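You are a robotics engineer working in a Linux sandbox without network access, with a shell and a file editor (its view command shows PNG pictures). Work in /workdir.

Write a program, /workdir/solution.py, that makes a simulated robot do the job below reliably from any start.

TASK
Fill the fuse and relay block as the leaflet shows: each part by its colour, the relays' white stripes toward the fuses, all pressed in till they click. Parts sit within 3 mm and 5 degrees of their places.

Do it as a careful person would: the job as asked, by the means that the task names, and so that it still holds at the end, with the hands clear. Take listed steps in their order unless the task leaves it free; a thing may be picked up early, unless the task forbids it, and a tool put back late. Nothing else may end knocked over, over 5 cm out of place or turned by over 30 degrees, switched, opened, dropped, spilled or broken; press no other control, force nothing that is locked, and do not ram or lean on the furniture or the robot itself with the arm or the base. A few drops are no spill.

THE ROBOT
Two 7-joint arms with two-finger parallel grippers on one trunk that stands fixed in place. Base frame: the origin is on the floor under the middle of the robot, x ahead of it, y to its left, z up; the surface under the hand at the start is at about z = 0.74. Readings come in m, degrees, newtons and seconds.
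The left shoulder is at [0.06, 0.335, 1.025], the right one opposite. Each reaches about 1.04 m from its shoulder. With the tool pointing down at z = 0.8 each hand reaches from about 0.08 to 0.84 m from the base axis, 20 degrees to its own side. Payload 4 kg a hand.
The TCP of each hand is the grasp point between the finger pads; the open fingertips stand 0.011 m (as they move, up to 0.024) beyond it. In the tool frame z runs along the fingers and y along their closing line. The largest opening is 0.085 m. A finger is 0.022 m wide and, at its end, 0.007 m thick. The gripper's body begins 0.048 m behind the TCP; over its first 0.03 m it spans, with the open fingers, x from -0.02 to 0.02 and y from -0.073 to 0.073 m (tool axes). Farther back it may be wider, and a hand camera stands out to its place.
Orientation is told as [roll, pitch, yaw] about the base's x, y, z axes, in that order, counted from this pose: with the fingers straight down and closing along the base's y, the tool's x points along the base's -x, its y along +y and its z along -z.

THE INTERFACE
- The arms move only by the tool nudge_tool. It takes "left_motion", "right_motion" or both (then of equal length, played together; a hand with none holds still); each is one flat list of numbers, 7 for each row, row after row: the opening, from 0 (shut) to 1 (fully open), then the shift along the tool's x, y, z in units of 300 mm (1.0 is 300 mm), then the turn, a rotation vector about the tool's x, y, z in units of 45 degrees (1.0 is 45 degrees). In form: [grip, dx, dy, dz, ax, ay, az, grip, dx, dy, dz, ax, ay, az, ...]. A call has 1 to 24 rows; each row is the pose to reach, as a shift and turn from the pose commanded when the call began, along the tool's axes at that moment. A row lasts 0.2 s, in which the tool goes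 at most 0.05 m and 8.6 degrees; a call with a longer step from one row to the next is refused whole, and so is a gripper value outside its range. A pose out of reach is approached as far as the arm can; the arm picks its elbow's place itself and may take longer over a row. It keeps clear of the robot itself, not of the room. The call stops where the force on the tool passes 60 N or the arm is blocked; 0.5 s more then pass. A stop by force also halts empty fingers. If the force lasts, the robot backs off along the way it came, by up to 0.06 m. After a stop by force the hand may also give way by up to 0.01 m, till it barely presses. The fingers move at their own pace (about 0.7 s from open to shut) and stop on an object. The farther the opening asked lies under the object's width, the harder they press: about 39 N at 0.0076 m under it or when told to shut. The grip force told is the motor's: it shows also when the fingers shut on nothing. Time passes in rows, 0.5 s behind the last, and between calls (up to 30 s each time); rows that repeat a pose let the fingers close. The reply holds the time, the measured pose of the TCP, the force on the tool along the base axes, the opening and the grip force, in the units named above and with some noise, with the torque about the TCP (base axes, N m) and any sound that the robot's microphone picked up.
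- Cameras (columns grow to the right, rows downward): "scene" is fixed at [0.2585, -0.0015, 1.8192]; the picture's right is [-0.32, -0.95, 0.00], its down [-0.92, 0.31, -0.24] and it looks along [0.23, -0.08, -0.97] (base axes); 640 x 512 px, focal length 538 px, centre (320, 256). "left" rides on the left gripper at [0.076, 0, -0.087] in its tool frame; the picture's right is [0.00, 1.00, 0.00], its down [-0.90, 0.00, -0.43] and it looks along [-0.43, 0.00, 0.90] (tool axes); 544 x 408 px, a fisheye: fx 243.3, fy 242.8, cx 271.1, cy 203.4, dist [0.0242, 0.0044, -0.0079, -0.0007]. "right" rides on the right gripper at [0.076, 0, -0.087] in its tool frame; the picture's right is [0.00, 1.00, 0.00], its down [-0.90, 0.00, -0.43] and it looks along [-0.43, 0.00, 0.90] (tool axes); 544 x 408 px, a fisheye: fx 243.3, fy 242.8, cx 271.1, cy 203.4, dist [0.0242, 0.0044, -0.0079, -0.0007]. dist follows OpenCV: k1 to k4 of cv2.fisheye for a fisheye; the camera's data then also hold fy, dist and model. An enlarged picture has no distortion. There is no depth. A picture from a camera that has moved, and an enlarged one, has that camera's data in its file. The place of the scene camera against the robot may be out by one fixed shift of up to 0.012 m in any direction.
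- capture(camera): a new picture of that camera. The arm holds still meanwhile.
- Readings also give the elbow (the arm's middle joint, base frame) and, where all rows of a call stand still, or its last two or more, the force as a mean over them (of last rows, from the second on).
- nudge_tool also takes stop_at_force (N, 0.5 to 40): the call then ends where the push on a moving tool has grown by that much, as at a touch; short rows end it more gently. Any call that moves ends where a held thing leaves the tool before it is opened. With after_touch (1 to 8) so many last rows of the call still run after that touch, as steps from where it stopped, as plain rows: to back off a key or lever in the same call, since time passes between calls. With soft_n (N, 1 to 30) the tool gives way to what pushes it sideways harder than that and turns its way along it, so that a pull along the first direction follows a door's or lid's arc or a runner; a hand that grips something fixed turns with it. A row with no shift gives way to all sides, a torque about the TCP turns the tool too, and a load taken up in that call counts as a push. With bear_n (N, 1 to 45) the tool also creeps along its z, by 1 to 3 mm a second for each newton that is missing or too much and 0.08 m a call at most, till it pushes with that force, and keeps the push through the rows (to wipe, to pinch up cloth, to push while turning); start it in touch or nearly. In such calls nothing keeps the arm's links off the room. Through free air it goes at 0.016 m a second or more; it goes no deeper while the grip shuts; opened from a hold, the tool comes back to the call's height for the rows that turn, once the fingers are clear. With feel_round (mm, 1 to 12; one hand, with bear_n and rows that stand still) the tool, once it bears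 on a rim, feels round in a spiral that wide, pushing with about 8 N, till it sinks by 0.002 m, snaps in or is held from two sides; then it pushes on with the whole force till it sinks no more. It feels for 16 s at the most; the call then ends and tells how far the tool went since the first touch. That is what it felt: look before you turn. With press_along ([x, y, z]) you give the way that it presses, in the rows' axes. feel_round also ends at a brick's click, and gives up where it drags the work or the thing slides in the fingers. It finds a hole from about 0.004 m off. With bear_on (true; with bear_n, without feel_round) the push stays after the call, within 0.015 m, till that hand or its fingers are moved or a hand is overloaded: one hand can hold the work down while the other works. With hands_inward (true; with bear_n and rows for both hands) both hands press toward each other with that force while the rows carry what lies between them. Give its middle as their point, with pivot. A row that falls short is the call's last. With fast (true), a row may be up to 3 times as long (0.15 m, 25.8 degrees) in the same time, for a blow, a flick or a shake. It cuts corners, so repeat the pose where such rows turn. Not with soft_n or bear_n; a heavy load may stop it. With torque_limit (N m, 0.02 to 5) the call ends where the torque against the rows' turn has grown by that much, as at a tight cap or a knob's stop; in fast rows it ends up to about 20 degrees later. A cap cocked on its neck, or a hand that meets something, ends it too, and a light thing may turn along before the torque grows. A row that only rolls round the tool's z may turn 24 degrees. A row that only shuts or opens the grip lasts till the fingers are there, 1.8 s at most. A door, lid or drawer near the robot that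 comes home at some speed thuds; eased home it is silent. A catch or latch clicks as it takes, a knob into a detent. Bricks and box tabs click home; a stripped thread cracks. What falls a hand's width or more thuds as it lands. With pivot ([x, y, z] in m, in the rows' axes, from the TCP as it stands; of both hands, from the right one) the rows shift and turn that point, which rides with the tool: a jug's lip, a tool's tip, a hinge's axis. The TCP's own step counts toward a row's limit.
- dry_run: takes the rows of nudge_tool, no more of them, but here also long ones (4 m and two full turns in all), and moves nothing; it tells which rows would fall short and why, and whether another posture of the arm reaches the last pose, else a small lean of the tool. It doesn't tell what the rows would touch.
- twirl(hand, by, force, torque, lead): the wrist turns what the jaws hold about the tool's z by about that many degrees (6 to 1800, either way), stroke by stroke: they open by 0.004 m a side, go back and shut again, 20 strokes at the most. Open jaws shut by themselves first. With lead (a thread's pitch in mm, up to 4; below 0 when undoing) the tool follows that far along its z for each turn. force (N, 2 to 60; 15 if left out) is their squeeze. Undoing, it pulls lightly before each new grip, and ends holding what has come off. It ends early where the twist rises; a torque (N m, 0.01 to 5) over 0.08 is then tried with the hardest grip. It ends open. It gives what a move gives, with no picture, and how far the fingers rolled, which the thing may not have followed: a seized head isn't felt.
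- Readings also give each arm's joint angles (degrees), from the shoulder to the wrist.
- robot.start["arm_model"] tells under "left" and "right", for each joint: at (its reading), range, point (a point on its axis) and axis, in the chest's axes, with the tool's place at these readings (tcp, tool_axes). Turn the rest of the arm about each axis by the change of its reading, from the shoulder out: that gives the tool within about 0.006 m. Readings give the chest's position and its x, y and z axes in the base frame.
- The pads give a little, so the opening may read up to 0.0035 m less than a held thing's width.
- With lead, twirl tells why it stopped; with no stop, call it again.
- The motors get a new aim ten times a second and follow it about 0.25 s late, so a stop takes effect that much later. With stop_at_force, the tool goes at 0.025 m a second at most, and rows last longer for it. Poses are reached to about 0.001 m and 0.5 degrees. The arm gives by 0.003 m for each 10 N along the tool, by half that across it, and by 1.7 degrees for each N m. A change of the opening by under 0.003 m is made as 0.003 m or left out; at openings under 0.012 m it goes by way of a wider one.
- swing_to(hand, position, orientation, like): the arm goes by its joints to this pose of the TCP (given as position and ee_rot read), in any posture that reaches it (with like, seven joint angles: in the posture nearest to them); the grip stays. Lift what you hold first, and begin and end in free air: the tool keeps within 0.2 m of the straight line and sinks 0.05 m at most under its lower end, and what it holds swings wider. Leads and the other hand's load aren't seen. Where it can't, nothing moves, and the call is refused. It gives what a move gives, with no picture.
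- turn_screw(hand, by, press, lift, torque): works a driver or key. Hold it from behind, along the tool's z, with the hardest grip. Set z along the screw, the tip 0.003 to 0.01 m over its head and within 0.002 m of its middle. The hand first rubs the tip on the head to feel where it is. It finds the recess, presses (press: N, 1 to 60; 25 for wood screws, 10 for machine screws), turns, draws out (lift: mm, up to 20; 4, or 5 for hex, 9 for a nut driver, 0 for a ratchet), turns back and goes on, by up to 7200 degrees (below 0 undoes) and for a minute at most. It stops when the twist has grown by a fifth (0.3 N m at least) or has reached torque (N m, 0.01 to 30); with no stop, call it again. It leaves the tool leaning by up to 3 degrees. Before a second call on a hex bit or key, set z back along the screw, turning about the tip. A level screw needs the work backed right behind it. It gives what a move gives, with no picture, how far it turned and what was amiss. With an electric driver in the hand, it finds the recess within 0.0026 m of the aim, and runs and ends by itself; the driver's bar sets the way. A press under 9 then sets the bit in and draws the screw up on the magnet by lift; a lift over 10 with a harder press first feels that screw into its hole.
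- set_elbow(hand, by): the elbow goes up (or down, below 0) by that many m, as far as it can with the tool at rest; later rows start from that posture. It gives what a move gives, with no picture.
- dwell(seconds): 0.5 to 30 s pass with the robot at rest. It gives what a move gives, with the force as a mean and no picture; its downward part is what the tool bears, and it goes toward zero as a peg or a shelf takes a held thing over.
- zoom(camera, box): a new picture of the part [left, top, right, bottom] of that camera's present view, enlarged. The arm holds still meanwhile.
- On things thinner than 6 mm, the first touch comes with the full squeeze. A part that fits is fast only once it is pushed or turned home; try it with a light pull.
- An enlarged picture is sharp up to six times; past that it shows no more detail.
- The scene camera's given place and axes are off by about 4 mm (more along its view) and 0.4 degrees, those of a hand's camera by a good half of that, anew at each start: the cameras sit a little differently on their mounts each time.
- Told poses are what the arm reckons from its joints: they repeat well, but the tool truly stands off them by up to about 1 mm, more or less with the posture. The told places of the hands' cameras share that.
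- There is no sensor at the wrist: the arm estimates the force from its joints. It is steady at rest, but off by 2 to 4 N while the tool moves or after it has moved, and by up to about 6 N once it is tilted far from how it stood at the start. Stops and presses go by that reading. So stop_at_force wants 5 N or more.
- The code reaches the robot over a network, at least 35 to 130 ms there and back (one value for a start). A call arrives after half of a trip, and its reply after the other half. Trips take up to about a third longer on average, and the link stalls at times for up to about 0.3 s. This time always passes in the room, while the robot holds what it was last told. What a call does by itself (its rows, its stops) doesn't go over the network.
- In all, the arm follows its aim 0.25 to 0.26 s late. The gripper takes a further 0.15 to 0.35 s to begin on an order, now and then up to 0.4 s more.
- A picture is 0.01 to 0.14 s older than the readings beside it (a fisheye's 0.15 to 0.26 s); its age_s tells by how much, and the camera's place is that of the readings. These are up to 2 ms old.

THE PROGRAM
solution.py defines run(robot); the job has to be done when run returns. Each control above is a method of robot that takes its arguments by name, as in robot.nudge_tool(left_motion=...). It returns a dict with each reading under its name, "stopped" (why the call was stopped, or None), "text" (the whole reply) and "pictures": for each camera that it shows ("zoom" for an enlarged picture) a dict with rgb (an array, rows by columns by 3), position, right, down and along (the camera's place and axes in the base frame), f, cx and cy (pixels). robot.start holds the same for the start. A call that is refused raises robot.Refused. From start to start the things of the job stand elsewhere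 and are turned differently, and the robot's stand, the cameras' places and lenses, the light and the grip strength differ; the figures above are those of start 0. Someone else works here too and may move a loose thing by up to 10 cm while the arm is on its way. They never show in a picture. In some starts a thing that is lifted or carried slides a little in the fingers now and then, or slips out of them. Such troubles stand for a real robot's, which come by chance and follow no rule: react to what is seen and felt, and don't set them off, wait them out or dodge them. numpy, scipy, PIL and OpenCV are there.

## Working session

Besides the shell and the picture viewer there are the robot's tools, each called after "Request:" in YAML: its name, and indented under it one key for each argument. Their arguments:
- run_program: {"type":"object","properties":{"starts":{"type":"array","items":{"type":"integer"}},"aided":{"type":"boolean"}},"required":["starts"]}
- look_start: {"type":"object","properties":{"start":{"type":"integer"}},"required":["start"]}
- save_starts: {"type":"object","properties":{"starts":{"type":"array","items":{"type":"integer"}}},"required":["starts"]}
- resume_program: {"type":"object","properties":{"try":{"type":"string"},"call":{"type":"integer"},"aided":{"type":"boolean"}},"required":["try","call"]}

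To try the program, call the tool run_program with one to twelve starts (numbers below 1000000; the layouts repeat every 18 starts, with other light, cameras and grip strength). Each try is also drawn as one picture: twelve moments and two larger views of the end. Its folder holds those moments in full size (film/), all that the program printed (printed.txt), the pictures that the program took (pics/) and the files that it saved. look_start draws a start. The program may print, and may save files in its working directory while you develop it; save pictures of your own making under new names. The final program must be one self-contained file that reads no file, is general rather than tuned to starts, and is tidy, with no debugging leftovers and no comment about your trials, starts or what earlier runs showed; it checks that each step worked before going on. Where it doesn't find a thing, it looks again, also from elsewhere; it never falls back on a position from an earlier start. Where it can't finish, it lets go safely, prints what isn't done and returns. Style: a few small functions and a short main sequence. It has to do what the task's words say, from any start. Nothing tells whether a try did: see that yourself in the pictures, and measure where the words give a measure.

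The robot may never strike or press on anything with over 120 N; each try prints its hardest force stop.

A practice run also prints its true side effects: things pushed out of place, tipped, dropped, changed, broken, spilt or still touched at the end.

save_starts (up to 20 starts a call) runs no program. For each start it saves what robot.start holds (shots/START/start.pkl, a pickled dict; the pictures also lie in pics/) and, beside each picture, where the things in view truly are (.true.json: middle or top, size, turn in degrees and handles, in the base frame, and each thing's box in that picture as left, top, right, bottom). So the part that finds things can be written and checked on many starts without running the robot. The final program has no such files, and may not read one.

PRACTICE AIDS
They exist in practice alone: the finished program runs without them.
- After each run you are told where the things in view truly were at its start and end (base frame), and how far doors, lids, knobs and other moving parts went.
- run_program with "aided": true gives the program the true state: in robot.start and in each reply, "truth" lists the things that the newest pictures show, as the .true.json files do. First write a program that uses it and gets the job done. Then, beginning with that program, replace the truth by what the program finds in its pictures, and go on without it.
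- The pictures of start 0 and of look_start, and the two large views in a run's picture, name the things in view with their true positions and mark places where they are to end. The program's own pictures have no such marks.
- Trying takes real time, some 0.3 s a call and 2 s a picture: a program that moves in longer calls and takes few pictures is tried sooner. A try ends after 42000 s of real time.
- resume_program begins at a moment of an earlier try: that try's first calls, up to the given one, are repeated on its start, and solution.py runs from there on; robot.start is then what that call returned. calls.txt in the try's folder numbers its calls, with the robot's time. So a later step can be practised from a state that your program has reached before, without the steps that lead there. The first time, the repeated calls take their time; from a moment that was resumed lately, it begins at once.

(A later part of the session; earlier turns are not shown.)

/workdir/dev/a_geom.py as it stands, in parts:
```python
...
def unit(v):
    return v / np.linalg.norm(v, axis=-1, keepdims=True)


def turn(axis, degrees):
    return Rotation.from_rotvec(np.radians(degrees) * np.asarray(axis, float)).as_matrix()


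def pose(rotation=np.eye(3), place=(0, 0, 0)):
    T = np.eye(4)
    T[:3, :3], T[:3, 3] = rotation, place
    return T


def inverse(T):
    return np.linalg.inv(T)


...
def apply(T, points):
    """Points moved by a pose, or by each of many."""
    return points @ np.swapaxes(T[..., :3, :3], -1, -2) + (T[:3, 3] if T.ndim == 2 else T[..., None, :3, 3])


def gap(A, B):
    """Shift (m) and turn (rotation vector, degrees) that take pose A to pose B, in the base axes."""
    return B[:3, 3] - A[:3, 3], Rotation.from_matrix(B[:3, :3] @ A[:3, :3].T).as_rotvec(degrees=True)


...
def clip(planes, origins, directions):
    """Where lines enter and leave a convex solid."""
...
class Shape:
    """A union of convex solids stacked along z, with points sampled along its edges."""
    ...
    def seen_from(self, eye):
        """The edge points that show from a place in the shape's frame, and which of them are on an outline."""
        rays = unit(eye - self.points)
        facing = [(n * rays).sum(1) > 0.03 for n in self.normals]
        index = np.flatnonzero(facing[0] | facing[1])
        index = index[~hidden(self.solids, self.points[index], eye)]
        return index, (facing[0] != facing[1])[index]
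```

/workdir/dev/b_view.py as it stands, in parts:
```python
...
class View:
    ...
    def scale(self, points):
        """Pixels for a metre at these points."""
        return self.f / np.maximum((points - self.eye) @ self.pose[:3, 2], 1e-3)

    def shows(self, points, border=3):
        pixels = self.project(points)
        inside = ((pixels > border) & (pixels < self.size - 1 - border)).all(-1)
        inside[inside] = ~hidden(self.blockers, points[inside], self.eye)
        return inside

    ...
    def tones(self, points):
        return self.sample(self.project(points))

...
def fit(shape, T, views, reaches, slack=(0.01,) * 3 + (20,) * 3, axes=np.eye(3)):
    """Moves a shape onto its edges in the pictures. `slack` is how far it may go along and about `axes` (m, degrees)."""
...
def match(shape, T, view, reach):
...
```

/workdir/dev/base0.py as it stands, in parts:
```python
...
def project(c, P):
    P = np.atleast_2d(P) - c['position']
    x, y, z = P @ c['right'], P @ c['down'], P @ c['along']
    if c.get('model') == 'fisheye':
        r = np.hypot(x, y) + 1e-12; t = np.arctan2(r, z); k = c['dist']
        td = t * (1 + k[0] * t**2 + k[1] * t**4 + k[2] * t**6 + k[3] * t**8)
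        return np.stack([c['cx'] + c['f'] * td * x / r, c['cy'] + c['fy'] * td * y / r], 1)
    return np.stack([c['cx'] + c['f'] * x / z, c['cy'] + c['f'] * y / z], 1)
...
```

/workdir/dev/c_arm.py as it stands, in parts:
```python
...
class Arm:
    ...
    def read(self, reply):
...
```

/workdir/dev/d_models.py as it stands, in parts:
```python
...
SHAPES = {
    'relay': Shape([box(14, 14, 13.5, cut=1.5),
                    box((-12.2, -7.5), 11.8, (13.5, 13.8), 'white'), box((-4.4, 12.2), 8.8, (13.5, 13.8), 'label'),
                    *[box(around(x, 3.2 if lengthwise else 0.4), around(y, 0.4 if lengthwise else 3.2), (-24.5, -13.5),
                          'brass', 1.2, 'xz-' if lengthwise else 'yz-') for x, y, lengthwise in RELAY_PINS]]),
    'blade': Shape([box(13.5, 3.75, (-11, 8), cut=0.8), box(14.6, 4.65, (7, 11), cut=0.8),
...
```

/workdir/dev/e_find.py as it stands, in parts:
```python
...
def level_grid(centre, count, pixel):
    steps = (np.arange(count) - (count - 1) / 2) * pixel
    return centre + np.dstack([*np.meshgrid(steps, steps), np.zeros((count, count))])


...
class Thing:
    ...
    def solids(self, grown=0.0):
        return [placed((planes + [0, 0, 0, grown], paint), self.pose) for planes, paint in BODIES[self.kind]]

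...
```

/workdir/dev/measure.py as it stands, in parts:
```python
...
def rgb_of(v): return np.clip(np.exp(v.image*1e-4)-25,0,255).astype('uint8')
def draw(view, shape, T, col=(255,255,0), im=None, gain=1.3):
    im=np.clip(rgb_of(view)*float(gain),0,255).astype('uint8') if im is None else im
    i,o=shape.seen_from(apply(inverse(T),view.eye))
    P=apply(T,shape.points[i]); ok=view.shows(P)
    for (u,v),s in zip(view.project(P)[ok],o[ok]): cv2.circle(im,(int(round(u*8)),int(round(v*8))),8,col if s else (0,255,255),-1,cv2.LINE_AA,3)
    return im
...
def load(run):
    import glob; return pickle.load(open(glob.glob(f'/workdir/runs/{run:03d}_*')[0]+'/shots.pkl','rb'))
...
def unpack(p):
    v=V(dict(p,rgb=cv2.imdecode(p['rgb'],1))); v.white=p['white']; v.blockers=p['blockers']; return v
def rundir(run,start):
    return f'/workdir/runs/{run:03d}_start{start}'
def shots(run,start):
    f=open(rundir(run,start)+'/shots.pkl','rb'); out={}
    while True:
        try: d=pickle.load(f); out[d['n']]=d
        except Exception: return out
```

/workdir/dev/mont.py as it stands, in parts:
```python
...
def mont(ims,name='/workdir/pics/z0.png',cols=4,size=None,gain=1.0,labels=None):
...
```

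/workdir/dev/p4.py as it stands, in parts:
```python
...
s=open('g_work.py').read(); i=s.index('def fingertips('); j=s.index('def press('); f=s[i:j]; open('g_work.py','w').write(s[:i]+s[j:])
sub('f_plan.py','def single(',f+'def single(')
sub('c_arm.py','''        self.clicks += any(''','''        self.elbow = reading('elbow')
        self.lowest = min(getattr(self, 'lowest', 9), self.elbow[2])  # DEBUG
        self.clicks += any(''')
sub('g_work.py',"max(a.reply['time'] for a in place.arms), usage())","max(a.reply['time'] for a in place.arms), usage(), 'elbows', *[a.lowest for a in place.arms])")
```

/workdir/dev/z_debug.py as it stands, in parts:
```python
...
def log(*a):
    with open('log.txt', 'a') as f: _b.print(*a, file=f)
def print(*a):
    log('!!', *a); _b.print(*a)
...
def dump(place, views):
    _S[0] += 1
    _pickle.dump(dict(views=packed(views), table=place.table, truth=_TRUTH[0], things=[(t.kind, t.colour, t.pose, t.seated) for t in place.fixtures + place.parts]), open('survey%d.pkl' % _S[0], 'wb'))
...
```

```bash
cd /workdir/dev; cat > att.py <<'EOF'
# every insertion attempt that did not click in the fingers
import sys,glob,re,numpy as np,collections
def nums(s): return [float(x) for x in re.findall(r'-?\d+\.?\d*',s)]
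tot=collections.Counter(); good=collections.defaultdict(list)
for run in map(int,sys.argv[1:]):
  for d in sorted(glob.glob(f'/workdir/runs/{run:03d}_*')):
    if (run,d.split('start')[1]) in ((23,'217'),(20,'102')): continue
    for l in open(d+'/log.txt'):
        m=re.match(r'\d+ (\w+) (\w+) \d (\w+) (\w) \[(\d+), (\d+)\]',l)
        if m: job=m.groups()
        if l.startswith(' in '): seq=[('in',nums(l))]
        elif l.startswith(' feel'): seq.append(('f',nums(l)))
        elif l.startswith(' bear'): n=nums(l); seq.append((int(n[0]),n[1:]))
        elif l.startswith(' eased'):
            n=nums(l); tot[job[1]]+=1
            if n[-1]==0 or seq[1:] and seq[1][0]=='f':
                print(run,d.split('start')[1],job[1][:4],job[2][0],job[3],job[5],'xy',seq[0][1][:2],' '.join(f'{k}:{v[2]}' for k,v in seq),'e',n[2],'rot',n[3:5],'CLICK' if n[-1] else '')
            else: good[job[1]].append([min(v[2] for k,v in seq if k in ('in',8)),min(v[2] for k,v in seq if k in ('in',8,15))])
print(tot)
for k,g in good.items(): print(k,np.percentile(g,[0,10,50,90,97,100],axis=0).T.round(1).tolist())
EOF
python att.py 19 20 23
```

```text
19 82 blad l x 30 xy [0.6, -0.3] in:10.4 8:9.1 15:6.9 22:4.9 30:4.1 e 4.0 rot [-0.2, -0.2] 
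19 82 cart r y 30 xy [0.9, -0.9] in:8.0 8:4.9 15:3.9 22:3.1 30:1.3 e 0.8 rot [0.1, -0.3] 
19 83 cart r y 60 xy [0.4, -0.2] in:8.6 8:5.3 15:4.6 22:3.9 30:2.9 e 2.7 rot [0.0, -0.5] 
19 84 cart r y 45 xy [-0.1, -0.2] in:8.9 8:8.5 15:5.4 22:4.4 30:3.3 e 3.2 rot [0.2, -0.4] 
19 85 blad l x 30 xy [0.5, -0.2] in:10.2 8:10.0 15:6.5 22:5.4 30:4.2 e 4.3 rot [-0.5, -0.0] 
19 85 cart l y 30 xy [-0.6, 0.0] in:8.7 8:8.2 15:6.3 22:6.2 30:4.6 e 4.9 rot [0.0, 0.1] 
19 85 cart l y 53 xy [-0.0, -0.5] in:7.6 8:2.3 15:-0.4 22:-1.1 30:-1.6 e -1.5 rot [0.1, -0.4] 
19 86 blad r x 30 xy [-0.0, 0.8] in:9.2 8:8.6 15:5.1 22:3.8 30:2.4 e 0.9 rot [0.3, -0.8] 
19 86 blad r x 45 xy [0.6, -0.1] in:11.9 8:11.8 15:11.8 e 11.8 rot [0.2, -0.1] 
19 86 blad r x 45 xy [0.5, 0.3] in:11.5 f:5.9 8:5.9 15:5.1 22:3.9 30:-1.2 e -1.3 rot [1.1, -2.6] CLICK
19 86 cart l y 67 xy [-3.3, -10.6] in:46.4 8:48.2 15:50.4 e 51.9 rot [72.1, -0.2] 
19 86 cart l y 67 xy [-2.3, 17.7] in:89.3 f:90.5 8:104.6 15:96.0 e 98.3 rot [63.1, 2.7] 
19 86 cart l y 67 xy [-3.6, 53.9] in:122.1 f:123.9 8:126.7 15:129.2 e 132.3 rot [53.9, 3.0] 
19 87 cart r y 53 xy [0.4, 0.1] in:6.7 8:-0.2 15:-0.5 22:-1.3 30:-2.0 e -2.3 rot [0.0, -0.0] 
19 87 plug l x 30 xy [0.4, -0.5] in:9.6 8:9.0 15:5.9 22:4.0 30:3.9 e 3.9 rot [-0.3, -0.4] 
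19 88 cart r y 30 xy [-0.6, -0.2] in:6.1 8:3.6 15:0.1 22:-0.3 30:-1.3 e -1.0 rot [-0.2, 0.1] 
19 88 cart l x 30 xy [1.0, -0.3] in:8.4 8:3.5 15:2.7 22:1.7 30:1.0 e 1.1 rot [-0.1, 0.1] 
19 89 cart r y 30 xy [-1.6, -0.1] in:8.6 8:8.1 15:7.0 22:6.4 30:5.5 e 5.9 rot [0.2, -0.5] 
20 104 cart l y 22 xy [0.2, -0.5] in:8.5 8:7.4 15:7.4 22:7.3 30:2.6 e 2.4 rot [-0.1, -0.5] 
20 104 cart l y 37 xy [-0.6, -0.2] in:8.6 8:8.6 15:7.9 22:7.8 30:5.3 e 5.4 rot [-0.2, -0.3] 
20 104 cart l y 30 xy [0.4, 0.8] in:8.9 8:8.3 15:6.0 22:5.1 30:3.9 e 3.9 rot [-0.2, -0.1] 
20 104 cart r y 30 xy [-1.5, -0.8] in:8.0 8:7.9 15:6.4 22:6.3 30:5.2 e 5.5 rot [-0.2, -0.5] 
20 104 plug r x 30 xy [0.6, -2.1] in:11.1 8:10.3 15:8.2 22:7.0 30:5.9 e 5.7 rot [-0.1, -0.5] 
20 90 blad l x 30 xy [0.3, -0.1] in:10.1 8:10.1 15:7.8 22:5.5 30:4.2 e 3.9 rot [-0.4, -0.7] 
20 90 cart l y 30 xy [-0.5, -0.0] in:9.9 8:9.8 15:9.8 e 9.6 rot [-0.2, -0.4] 
20 91 cart r y 52 xy [0.1, 0.5] in:8.1 8:6.2 15:5.1 22:4.9 30:3.4 e 3.0 rot [-0.0, -0.4] 
20 92 rela l x 30 xy [0.6, -0.4] in:14.2 8:14.2 15:14.1 e 14.2 rot [-0.0, 0.2] 
20 92 rela l x 30 xy [1.4, 0.1] in:8.7 f:4.8 8:4.8 15:4.7 22:4.3 30:0.5 e 0.5 rot [0.6, 0.6] CLICK
20 92 cart r y 30 xy [2.1, -0.9] in:8.1 8:5.8 15:3.6 22:3.1 30:2.5 e 2.2 rot [-0.0, -0.1] 
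20 93 cart r y 38 xy [0.7, 0.5] in:10.4 8:10.4 15:9.7 e 9.7 rot [0.1, -0.5] 
20 93 cart r y 38 xy [-0.2, -0.8] in:8.1 8:7.8 15:6.8 22:4.7 30:3.1 e 3.2 rot [0.5, -0.1] 
20 97 rela r y 8 xy [0.9, 0.2] in:9.3 8:6.1 15:5.0 22:3.9 30:2.3 e 2.3 rot [-0.0, -0.6] 
20 97 cart r y 30 xy [-0.5, 0.2] in:8.6 8:6.3 15:5.5 22:4.9 30:4.3 e 4.1 rot [-0.2, -0.6] 
20 97 plug l x 30 xy [0.4, 0.9] in:10.3 8:10.1 15:6.4 22:4.4 30:4.2 e 4.2 rot [-0.5, -0.4] 
20 98 cart l y 30 xy [-1.0, 0.3] in:8.3 8:7.1 15:6.1 22:5.4 30:3.4 e 3.3 rot [0.2, -0.1] 
23 102 cart l y 30 xy [-0.2, 0.3] in:9.8 8:9.8 15:5.3 22:4.5 30:3.1 e 2.9 rot [-0.1, 0.1] 
23 102 cart l y 38 xy [-0.1, -0.4] in:10.8 8:10.7 15:10.7 e 8.5 rot [-0.3, -0.3] 
23 14 cart l y 30 xy [-0.5, 0.0] in:9.0 8:8.1 15:6.1 22:5.9 30:4.8 e 4.6 rot [-0.3, -0.5] 
23 15 blad r y 15 xy [-0.1, -0.2] in:12.1 8:12.2 15:12.2 e 12.1 rot [0.2, -0.5] 
23 15 blad r y 15 xy [0.1, 0.5] in:12.8 f:6.3 8:6.1 15:6.1 22:6.0 30:5.5 e 5.2 rot [0.3, -2.0] 
23 15 blad r x 30 xy [0.1, 0.1] in:9.8 8:9.6 15:6.2 22:4.7 30:3.4 e 3.3 rot [0.3, -0.8] 
23 15 cart l y 30 xy [-1.0, 0.7] in:8.9 8:8.2 15:6.5 22:6.4 30:5.6 e 5.4 rot [-0.2, -0.5] 
23 220 blad r x 30 xy [0.5, 0.1] in:9.9 8:9.4 15:5.9 22:5.1 30:3.9 e 3.6 rot [0.6, -0.7] 
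23 220 blad r y 0 xy [0.3, -0.2] in:12.9 8:12.9 15:12.9 e 12.9 rot [-0.3, -0.2] 
23 220 blad r y 0 xy [0.3, 0.1] in:10.0 f:5.7 8:5.7 15:5.6 22:4.7 30:0.4 e 0.3 rot [-0.7, 0.5] CLICK
23 220 cart l x 38 xy [-0.1, -0.2] in:10.0 8:10.0 15:10.1 e 9.9 rot [0.0, 0.1] 
23 220 cart l x 38 xy [-0.2, -0.5] in:8.8 f:3.9 8:3.9 15:3.9 22:3.7 30:0.4 e 0.3 rot [-3.4, -1.9] CLICK
23 220 cart r y 38 xy [-0.5, 0.8] in:10.5 8:10.5 15:10.2 e 10.5 rot [0.2, -0.2] 
23 220 cart r y 38 xy [0.6, -0.3] in:11.5 f:5.0 8:4.9 15:4.7 22:2.3 30:2.2 e 2.0 rot [1.0, 0.3] 
23 220 cart l y 30 xy [1.3, -0.8] in:7.9 8:6.7 15:6.3 22:3.9 30:2.7 e 2.8 rot [-0.1, -0.3] 
23 221 rela l x 0 xy [0.3, -0.2] in:9.2 8:8.3 15:6.5 22:4.7 30:4.5 e 4.3 rot [-0.4, -0.5] 
23 221 cart r y 30 xy [0.9, 0.1] in:8.2 8:6.5 15:4.8 22:3.7 30:3.0 e 3.0 rot [0.5, 0.0] 
23 221 cart l y 45 xy [1.8, 0.2] in:8.3 8:6.9 15:5.0 22:4.3 30:3.9 e 3.5 rot [0.1, -0.1] 
23 221 cart r y 53 xy [0.3, 0.4] in:9.7 8:9.6 15:9.2 e 7.8 rot [-0.2, -0.3] 
23 221 cart r y 53 xy [-1.1, 0.4] in:8.5 f:5.0 8:4.9 15:5.0 22:5.0 30:4.9 e 4.8 rot [2.5, -3.0] 
23 225 blad r y 0 xy [-0.3, -0.1] in:13.5 8:13.5 15:13.3 e 13.3 rot [0.1, -0.4] 
23 225 blad r y 0 xy [-0.2, 0.1] in:13.1 f:7.7 8:7.7 15:7.3 22:7.2 30:7.1 e 7.0 rot [1.6, -1.5] 
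23 225 cart r y 30 xy [-1.6, -0.7] in:8.3 8:7.5 15:6.4 22:6.2 30:5.8 e 5.9 rot [0.4, -0.8] 
23 225 cart l x 38 xy [-0.4, 1.0] in:9.0 8:7.9 15:6.1 22:5.6 30:4.5 e 4.6 rot [-0.3, -0.0] 
23 226 cart r y 30 xy [-1.2, 0.9] in:8.6 8:7.5 15:7.3 22:7.1 30:4.5 e 4.4 rot [0.0, -0.6] 
23 226 cart l y 30 xy [1.5, 0.5] in:7.8 8:6.9 15:4.7 22:4.4 30:3.3 e 3.4 rot [0.1, -0.1] 
23 226 cart r y 38 xy [0.6, 0.3] in:10.9 8:10.8 15:10.8 e 9.0 rot [0.2, 0.0] 
23 226 cart r y 38 xy [0.9, 0.6] in:8.5 f:5.1 8:5.0 15:4.5 22:3.6 30:-0.2 e -0.5 rot [0.1, -0.3] CLICK
23 226 plug r x 30 xy [-0.2, -0.2] in:11.6 8:11.7 15:11.7 e 11.6 rot [-0.3, -0.2] 
23 226 plug r x 30 xy [0.0, 0.6] in:9.5 f:5.4 8:5.3 15:5.3 22:4.4 30:4.4 e 4.5 rot [-0.9, -3.3] 
23 237 rela l x 38 xy [0.0, -0.7] in:9.9 8:1.5 15:-1.5 22:-1.5 30:-1.6 e -1.5 rot [-0.1, 0.3] 
23 237 cart l y 45 xy [1.2, -0.1] in:8.6 8:7.0 15:5.6 22:4.8 30:4.3 e 3.9 rot [-0.6, -0.0] 
23 237 cart l y 38 xy [0.1, -0.7] in:8.4 8:8.3 15:8.4 22:8.3 30:8.2 e 7.9 rot [0.1, -0.2] 
23 237 cart l y 38 xy [-0.3, -0.9] in:8.4 8:8.3 15:8.3 22:8.1 30:8.0 e 8.2 rot [0.1, -0.5] 
23 237 plug l x 52 xy [0.8, 0.6] in:10.4 8:10.3 15:6.8 22:4.5 30:4.5 e 4.4 rot [-0.8, 0.3] 
Counter({'blade': 148, 'cartridge': 130, 'relay': 118, 'plug': 44})
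relay [[5.6, 6.6, 7.5, 8.5, 8.7, 9.4], [4.3, 5.0, 5.6, 6.3, 6.7, 7.1]]
blade [[4.5, 6.6, 8.7, 9.8, 10.0, 10.4], [3.4, 4.8, 5.7, 6.3, 6.5, 8.4]]
cartridge [[-1.4, 4.2, 5.8, 7.8, 8.2, 8.8], [-6.0, -0.2, 4.3, 5.2, 5.7, 6.2]]
plug [[5.6, 6.2, 8.6, 9.7, 10.5, 10.7], [1.6, 3.5, 5.2, 6.6, 7.0, 7.4]]
```

```bash
cd /workdir/dev; python - <<'EOF'
from measure import *
ims=[];labs=[]
for st,ns in ((226,(61,114,115,116)),(237,(89,90,91,96))):
    S=shots(23,st)
    for n in ns:
        d=S[n]; v=unpack(d['views'][-1]); ims.append(draw(v,SHAPES[d['kind']],d['T'])); labs.append(f"{st} {n} {d['tag']}")
mont(ims,cols=4,size=300,labels=labs)
EOF
grep -n "" ../runs/023_start226/calls.txt | awk '{print}' | grep -E " 10[23][0-9]\.[0-9]" | cut -c1-150 | head -20
```

```text
619:619 1021.6 s nudge_tool
620:620 1024.0 s nudge_tool
621:621 1024.0 s zoom
622:622 1024.2 s zoom
623:623 1025.8 s nudge_tool
624:624 1027.0 s nudge_tool
625:625 1028.1 s nudge_tool
626:626 1031.1 s nudge_tool
627:627 1032.2 s nudge_tool
628:628 1034.6 s nudge_tool
629:629 1036.0 s nudge_tool
630:630 1037.9 s nudge_tool
631:631 1039.8 s nudge_tool
```

View /workdir/pics/z0.png

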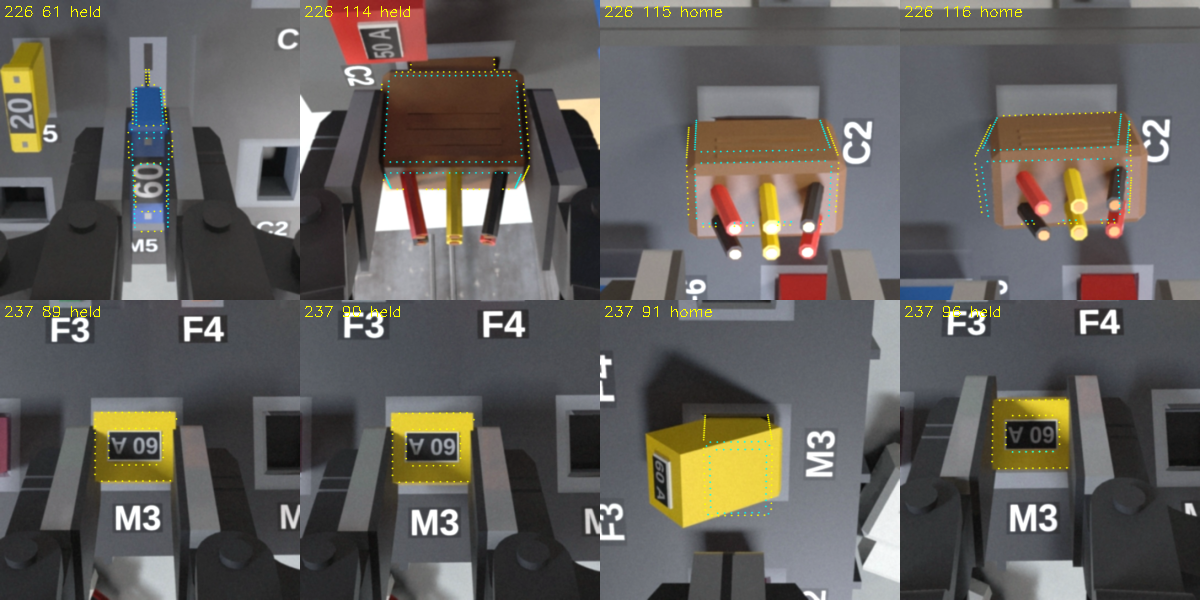

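```bash
cd /workdir/dev
cat > hb.py <<'EOF'
from measure import *
import sys,glob,collections
rows=[]
for run in (19,20,23):
  for dd in sorted(glob.glob(f'/workdir/runs/{run:03d}_*')):
    st=int(dd.split('start')[1])
    if (run,st) in ((23,217),(20,102)): continue
    try: S=shots(run,st)
    except FileNotFoundError: continue
    for n,d in S.items():
        if d['tag']=='held' and n>1 and S[n-1]['tag']=='seen':
            eye=d['views'][0]['pose'][:3,3]; T,T0,G=d['T'],d['T0'],d['tool']; ray=unit(T0[:3,3]-eye); s,t=gap(T0,T)
            if np.linalg.norm(t)>40: continue
            ax='xyz'[np.abs(T0[:3,:3].T@G[:3,1]).argmax()]
            rows.append(dict(run=run,st=st,n=n,kind=d['kind'],col=d['colour'],ax=ax,end=np.degrees(np.arccos(abs(ray@T0[:3,2]))),dep=1e3*s@ray,lat=1e3*s@np.cross(G[:3,1],ray),rot=t@G[:3,1],cam=tuple(np.round((inverse(G)@d['views'][0]['pose'])[:3,3],3)),f=d['views'][0]['white'][0]-d['views'][0]['white'][2]))
pickle.dump(rows,open('hb.pkl','wb'))
g=collections.defaultdict(list)
for r in rows: g[r['kind'],r['ax'],'end-on' if r['end']<18 else 'mid' if r['end']<55 else 'side'].append((r['dep'],r['lat'],r['rot']))
for k,v in sorted(g.items()):
    v=np.array(v); print(*k,len(v),'depth',np.percentile(v[:,0],[5,25,50,75,95]).round(1),'lat',np.percentile(v[:,1],[10,50,90]).round(1),'rot',np.percentile(v[:,2],[10,25,50,75,90]).round(1))
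for col in ('yellow','red','green','orange','blue'): print(col,sorted(round(float(r['dep']),1) for r in rows if (r['kind'],r['ax'],r['col'])==('blade','y',col)))
EOF
python hb.py | sed 's/  */ /g'
```

```text
blade x end-on 1 depth [0.6 0.6 0.6 0.6 0.6] lat [0.2 0.2 0.2] rot [-0.3 -0.3 -0.3 -0.3 -0.3]
blade x mid 24 depth [-0.4 -0.1 0.1 0.5 1.3] lat [-0.2 0.3 0.8] rot [-0.1 0.2 0.5 1. 2.1]
blade x side 115 depth [-0.5 0.1 0.4 0.7 1.7] lat [-0.3 0.1 0.7] rot [-1.2 -0.7 -0.1 0.7 2.5]
blade y end-on 1 depth [-0.2 -0.2 -0.2 -0.2 -0.2] lat [-0.3 -0.3 -0.3] rot [0.2 0.2 0.2 0.2 0.2]
blade y mid 50 depth [-2.9 -0.9 -0.7 -0.3 0.1] lat [-0.4 -0.1 0.5] rot [-0.4 -0.3 -0.2 0.1 1.2]
blade y side 2 depth [-14. -11. -7.3 -3.6 -0.6] lat [0.5 0.6 0.7] rot [0.3 0.8 1.5 2.2 2.6]
blade z side 12 depth [-0.7 0.1 0.8 1.7 6.5] lat [-2.1 -0.2 0.7] rot [-11.6 -3.1 -0.6 -0.2 0.3]
cartridge x end-on 3 depth [0.7 1.6 2.7 5.6 7.9] lat [-2. -0.2 0.3] rot [-1.6 -1.1 -0.5 -0.2 -0.1]
cartridge x mid 23 depth [-1.9 0.1 0.4 0.8 1.3] lat [-0.2 0.1 0.5] rot [-0.1 0.1 0.2 0.6 0.7]
cartridge x side 31 depth [-1.4 0.1 0.6 1.2 3.9] lat [-0.4 0. 0.5] rot [-1.6 -0.4 0.1 0.9 3.6]
cartridge y end-on 9 depth [-4.7 0.9 1.6 2.5 3.9] lat [-0.6 0.1 2. ] rot [-1.4 -1.1 -1. 3.9 8.8]
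cartridge y mid 21 depth [-0.5 0.5 1.4 3.3 4.8] lat [-0.3 0. 0.8] rot [-1.3 -0.3 -0.1 0.4 2. ]
cartridge y side 72 depth [-1.3 -0.5 -0.1 0.4 2.3] lat [-0.2 0.1 0.6] rot [-1.6 -0.4 0. 2.6 4.5]
cartridge z side 25 depth [-0.4 0.3 0.9 1.4 1.6] lat [-0.4 0.1 0.5] rot [-0.1 -0. 0.2 0.3 0.6]
plug x end-on 5 depth [-0.3 -0.3 -0. 0. 0.2] lat [-0. 0.1 0.5] rot [-0.5 -0.4 -0.3 -0.2 0.4]
plug x mid 22 depth [-1.4 -0.2 0.2 0.4 1.1] lat [-0.4 -0. 0.5] rot [-0.3 -0.2 -0. 0.2 0.6]
plug x side 32 depth [-0.6 0.1 0.3 0.6 1.2] lat [-0.4 0. 0.6] rot [-0.5 -0.2 0. 0.3 0.8]
plug y mid 2 depth [-1.9 -1.5 -0.9 -0.3 0.1] lat [-0.1 0.3 0.6] rot [-0.6 -0.5 -0.2 -0. 0.1]
relay x end-on 9 depth [-0.9 -0.4 0.1 0.4 0.5] lat [-0.3 0.2 0.6] rot [-0.8 -0.4 0.1 0.2 1.1]
relay x mid 95 depth [-0.9 -0.5 -0.2 0.1 2.2] lat [-0.5 -0. 0.6] rot [-0.3 -0.2 -0.1 0. 0.1]
relay x side 45 depth [-1.2 -0.5 -0.2 0. 0.6] lat [-0.3 0.1 0.6] rot [-0.6 -0.3 -0.1 0.1 0.3]
relay y end-on 2 depth [-1.6 -1.3 -1. -0.6 -0.3] lat [-0.3 -0.2 -0.1] rot [-0.9 -0.8 -0.6 -0.4 -0.3]
relay y mid 18 depth [-1.2 -0.4 0. 1.2 2.3] lat [-0.4 0. 0.9] rot [-0.4 -0.3 -0.1 0.8 4.3]
relay y side 4 depth [-0.2 0. 0.2 0.4 0.7] lat [-0.3 -0.1 0.1] rot [-1.9 -0.7 0.1 0.1 0.2]
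relay z side 4 depth [-0.6 -0.4 -0.2 -0.1 -0.1] lat [-0.5 -0. 0.2] rot [-0.2 -0.1 -0.1 -0.1 -0. ]
yellow [-14.7, -4.3, -2.1, -1.6, -1.3, -1.2, -1.1, -0.9, -0.9, -0.9, -0.8, -0.8, -0.7, -0.7, -0.7, -0.7, -0.6, -0.6, -0.4, -0.3, -0.3, -0.3, -0.3, -0.2, -0.2, -0.2, -0.1, -0.0, 0.1]
red [-1.4, -0.9, -0.1, 0.1]
green [-3.5, -0.9, -0.7, 0.8]
orange [-0.8, -0.5, -0.5, -0.5, -0.3, 2.2]
blue [-6.0, -1.3, -0.9, -0.8, -0.8, -0.7, -0.5, -0.4, -0.1, 0.0]
```

```bash
cd /workdir/dev; cat > hc.py <<'EOF'
from measure import *
import re,glob
rows=pickle.load(open('hb.pkl','rb'))
def nums(s): return [float(x) for x in re.findall(r'-?\d+\.?\d*',s)]
out=[]
for r in rows:
    if r['kind']!='cartridge': continue
    L=open(rundir(r['run'],r['st'])+'/log.txt').read().split('\n'); i=L.index(f"   #{r['n']}")
    nxt=[l for l in L[i:i+12] if l.startswith((' in ',' set',' bear 15','!!',' held'))]
    if len(nxt)>1 and nxt[0].startswith(' held') and nxt[1].startswith(' in'):
        n=nums(nxt[1]); h=nums(nxt[0]); b=nums(nxt[2])[1:] if nxt[2:] and nxt[2].startswith(' bear') else n
        out.append((r['ax'],round(r['end']),round(r['rot']+h[6],1),round(r['dep'],1),n[2],b[0],b[1],b[2],f"{r['run']}:{r['st']}:{r['n']}"))
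print('ax end rot dep inz bx by bz')
for o in sorted(out,key=lambda o:(o[0],o[1]>30,o[2])):
    if o[0]=='y': print(*o,end=' | ')
EOF
python hc.py
```

```text
ax end rot dep inz bx by bz
y 18 -1.9 3.6 6.7 1.3 0.3 -0.5 19:87:63 | y 2 -1.7 1.3 8.4 -0.5 -0.8 8.3 23:237:94 | y 12 -1.4 3.2 7.2 0.2 0.0 -0.5 23:221:76 | y 5 -1.2 2.5 7.3 -0.6 -0.3 1.5 20:93:95 | y 11 -1.1 4.3 6.7 0.8 0.5 -6.0 23:237:77 | y 19 -0.3 5.6 7.6 0.8 0.3 -0.4 19:85:91 | y 4 2.2 1.6 8.0 0.8 0.4 2.5 19:83:82 | y 5 4.8 1.9 7.9 1.2 -0.4 2.1 20:93:90 | y 4 7.3 0.9 8.4 0.1 -0.6 8.4 23:237:88 | y 12 17.7 -0.9 8.0 -0.1 -0.2 -0.9 23:237:101 | y 63 -3.7 0.2 8.0 -0.3 0.8 2.7 20:93:113 | y 65 -3.1 0.5 8.3 -0.1 0.5 4.5 20:92:90 | y 81 -3.0 2.4 7.9 0.5 0.2 -0.2 23:225:66 | y 81 -2.5 0.5 46.4 -2.5 -6.7 50.4 19:86:81 | y 63 -1.9 -0.4 9.9 -0.5 0.1 9.8 20:90:76 | y 77 -1.8 -0.6 9.3 -0.7 0.2 5.5 20:91:96 | y 70 -1.6 0.0 8.5 -0.8 -0.5 4.9 19:82:72 | y 64 -1.5 0.9 8.2 1.1 0.2 4.8 23:221:64 | y 70 -1.2 0.5 8.6 -0.4 0.2 4.7 19:84:86 | y 63 -1.0 -0.1 8.2 -0.5 -0.0 4.2 19:83:72 | y 84 -1.0 -0.5 8.3 0.3 -0.1 -0.2 19:85:76 | y 64 -1.0 -2.2 6.1 -0.9 0.1 0.1 19:88:80 | y 81 -0.9 0.4 8.3 0.3 -0.1 4.5 23:14:64 | y 83 -0.7 -0.3 9.2 0.5 -0.2 5.0 19:85:104 | y 64 -0.7 -0.9 9.0 -0.9 -0.7 4.6 19:87:84 | y 69 -0.6 0.5 8.3 0.4 -0.2 4.5 19:84:70 | y 63 -0.6 -1.4 8.7 -0.2 -0.1 5.1 20:90:97 | y 64 -0.6 1.4 7.9 1.3 -0.9 6.3 23:220:94 | y 69 -0.5 0.3 8.9 -0.1 -0.2 4.8 23:102:92 | y 57 -0.5 -0.8 8.8 -1.0 -0.1 4.7 23:220:100 | y 63 -0.4 -0.3 8.8 -0.3 -0.3 4.7 19:82:79 | y 65 -0.4 0.7 8.3 0.3 -0.2 -0.1 19:83:87 | y 63 -0.2 0.3 8.6 -0.1 -0.6 4.1 19:87:103 | y 64 -0.2 -0.1 9.0 -0.3 -0.3 5.0 23:225:93 | y 34 -0.1 0.7 8.5 -0.3 -0.5 3.7 20:90:110 | y 63 -0.1 -0.3 8.5 -0.6 -0.1 4.6 23:221:83 | y 63 -0.1 -0.3 8.3 -0.2 -0.4 0.4 23:233:90 | y 83 0.0 0.1 8.5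 0.2 -0.0 4.4 19:84:75 | y 63 -0.0 0.3 8.5 -0.4 0.4 4.9 19:87:96 | y 59 0.0 0.3 9.3 0.4 -0.1 6.2 19:88:91 | y 63 0.0 -0.1 8.2 0.1 -0.6 3.9 20:98:67 | y 65 -0.0 -0.3 8.3 -0.3 -0.3 4.5 20:98:72 | y 63 0.1 0.5 8.9 0.3 0.8 6.0 20:104:83 | y 64 0.1 -0.2 8.6 -0.1 0.6 4.2 23:15:96 | y 56 0.2 -0.2 8.5 0.1 -0.3 7.4 20:104:71 | y 63 0.2 0.1 8.4 -0.1 0.4 4.3 23:233:97 | y 64 0.3 0.2 8.5 -0.5 -0.2 4.3 20:97:74 | y 65 0.5 -1.5 8.9 -0.5 -0.2 4.9 23:225:79 | y 70 0.7 -0.0 8.7 0.2 -0.4 4.6 19:87:89 | y 77 0.8 -0.6 8.5 0.3 -0.2 3.5 23:15:81 | y 71 1.3 -1.1 8.6 -0.4 -0.2 5.2 20:92:110 | y 64 1.4 -0.6 8.7 -0.2 0.1 4.3 23:15:76 | y 76 1.5 0.7 8.9 -0.1 -0.5 5.4 19:84:80 | y 71 1.9 -2.4 10.9 0.0 0.5 10.8 23:226:89 | y 63 2.0 2.6 7.8 1.9 0.6 4.7 23:226:83 | y 64 2.2 -0.2 9.8 1.4 -0.2 5.3 23:102:79 | y 76 2.3 0.4 8.6 0.3 -0.2 4.3 23:102:71 | y 77 2.4 1.6 8.3 1.9 0.0 5.0 23:221:70 | y 63 2.7 0.7 8.0 0.9 -1.0 3.9 19:82:66 | y 37 2.9 4.8 7.3 -2.4 -0.3 -0.4 20:97:88 | y 63 3.0 2.3 8.1 2.2 -0.9 3.6 20:92:83 | y 89 3.1 0.2 8.6 0.3 -0.0 4.6 19:83:64 | y 63 3.1 0.8 8.9 -0.9 0.6 6.5 23:15:88 | y 65 3.3 -0.6 9.0 -0.5 -0.0 6.1 23:14:70 | y 76 3.4 2.2 8.6 1.2 0.1 5.6 23:237:82 | y 69 3.7 -0.0 8.6 -0.8 -0.3 7.9 20:104:77 | y 63 3.8 1.1 8.7 -0.6 -0.1 6.3 19:85:81 | y 64 4.0 -0.2 8.1 -0.5 -0.3 5.1 19:89:98 | y 71 4.2 -1.0 10.4 0.1 0.8 9.7 20:93:82 | y 71 4.3 -0.9 10.8 -0.3 -0.0 10.7 23:102:85 | y 64 4.4 -0.0 8.6 -0.6 0.0 5.5 20:97:93 | y 84 4.7 -0.8 9.7 -0.0 0.5 9.2 23:221:88 | y 65 4.9 -0.4 8.6 -1.3 0.7 7.3 23:226:68 | y 63 5.1 -0.6 8.3 -1.2 0.1 6.1 20:98:86 | y 65 5.2 -0.5 8.3 -1.5 -0.9 6.4 23:225:73 | y 84 5.5 -0.2 8.1 -0.2 0.2 5.1 20:91:73 | y 63 5.8 0.2 8.6 -1.6 -0.5 7.0 19:89:90 | y 63 6.0 0.2 8.0 -1.5 -1.0 6.4 20:104:103 | y 70 6.2 -1.2 10.5 -0.7 0.8 10.2 23:220:86 | 
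```

```bash
cd /workdir/dev; cat > sh2.py <<'EOF'
# python sh2.py run:start:n ... : tight crops; yellow/cyan = fit, magenta = prior
from measure import *
import sys
ims=[];labs=[]
for a in sys.argv[1:]:
    r,s,n=map(int,a.split(':')); d=shots(r,s)[n]; v=unpack(d['views'][-1]); sh=SHAPES[d['kind']]
    c=v.project(d['T'][:3,3]); R=int(0.9*sh.radius*v.scale(d['T'][:3,3]))+8; k=400/(2*R)
    im=cv2.warpAffine(np.clip(rgb_of(v)*1.4,0,255).astype('uint8'),np.array([[k,0,200-k*c[0]],[0,k,200-k*c[1]]]),(400,400),flags=cv2.INTER_CUBIC)
    for T,col in ((d['T0'],(255,0,255)),(d['T'],(0,255,255))):
        i,o=sh.seen_from(apply(inverse(T),v.eye)); P=apply(T,sh.points[i])
        for p in (v.project(P)[v.shows(P)]-c)*k+200: cv2.circle(im,tuple(int(round(q*8)) for q in p),10,col,-1,cv2.LINE_AA,3)
    ims.append(im); labs.append(a)
mont(ims,cols=3,labels=labs)
EOF
python sh2.py 23:225:73 19:89:90 23:220:86 23:102:85 23:226:89 20:92:83
```

```text
(no output)
```

View /workdir/pics/z0.png

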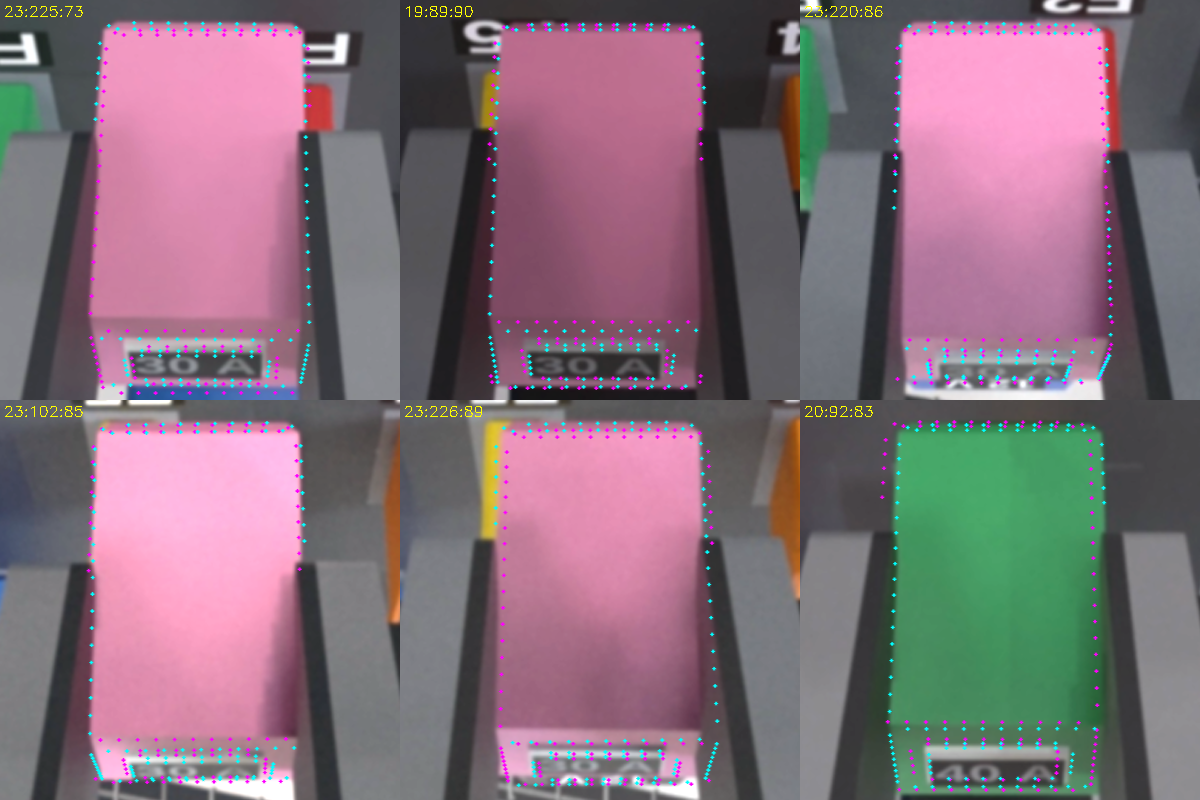

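```bash
cd /workdir/dev; cat > hd.py <<'EOF'
from measure import *
import functools
rows=pickle.load(open('hb.pkl','rb')); sh=SHAPES['cartridge']; body=Shape(sh.solids[:1]); get=functools.cache(shots)
sel=sorted([r for r in rows if r['kind']=='cartridge' and r['ax']=='y' and r['end']<72 and abs(r['lat'])<1],key=lambda r:r['end'])
ims=[];labs=[]
for r in sel[::max(1,len(sel)//22)]:
    d=get(r['run'],r['st'])[r['n']]; v=unpack(d['views'][0]); T=d['T0']; ray=unit(T[:3,3]-v.eye)
    if ray@T[:3,2]>0: continue
    y=d['tool'][:3,1]; A=np.column_stack([unit(np.cross(y,ray)),y,ray])
    T=fit(body,T,[v],[0.001,0.0006,0.0004,0.0003],(0.002,0.002,1e-5,0.01,0.01,0.5),Rotation.from_matrix(A).as_matrix())
    if ray@T[:3,0]<0: T=T@pose(turn(Z,180))
    g=level_grid(0.01455*Z,220,0.0001)
    ims.append(np.clip((np.exp(v.tones(apply(T,g))+v.white)-25)*1.3,0,255).astype('uint8').transpose(1,0,2)[:,:130].copy()); labs.append(round(r['end']))
    for x in (-7.55,-4,4,7.55): ims[-1][int(110+10*x),100:]=(0,255,255)
mont(ims,cols=9,labels=labs)
EOF
python hd.py
```

```text
(no output)
```

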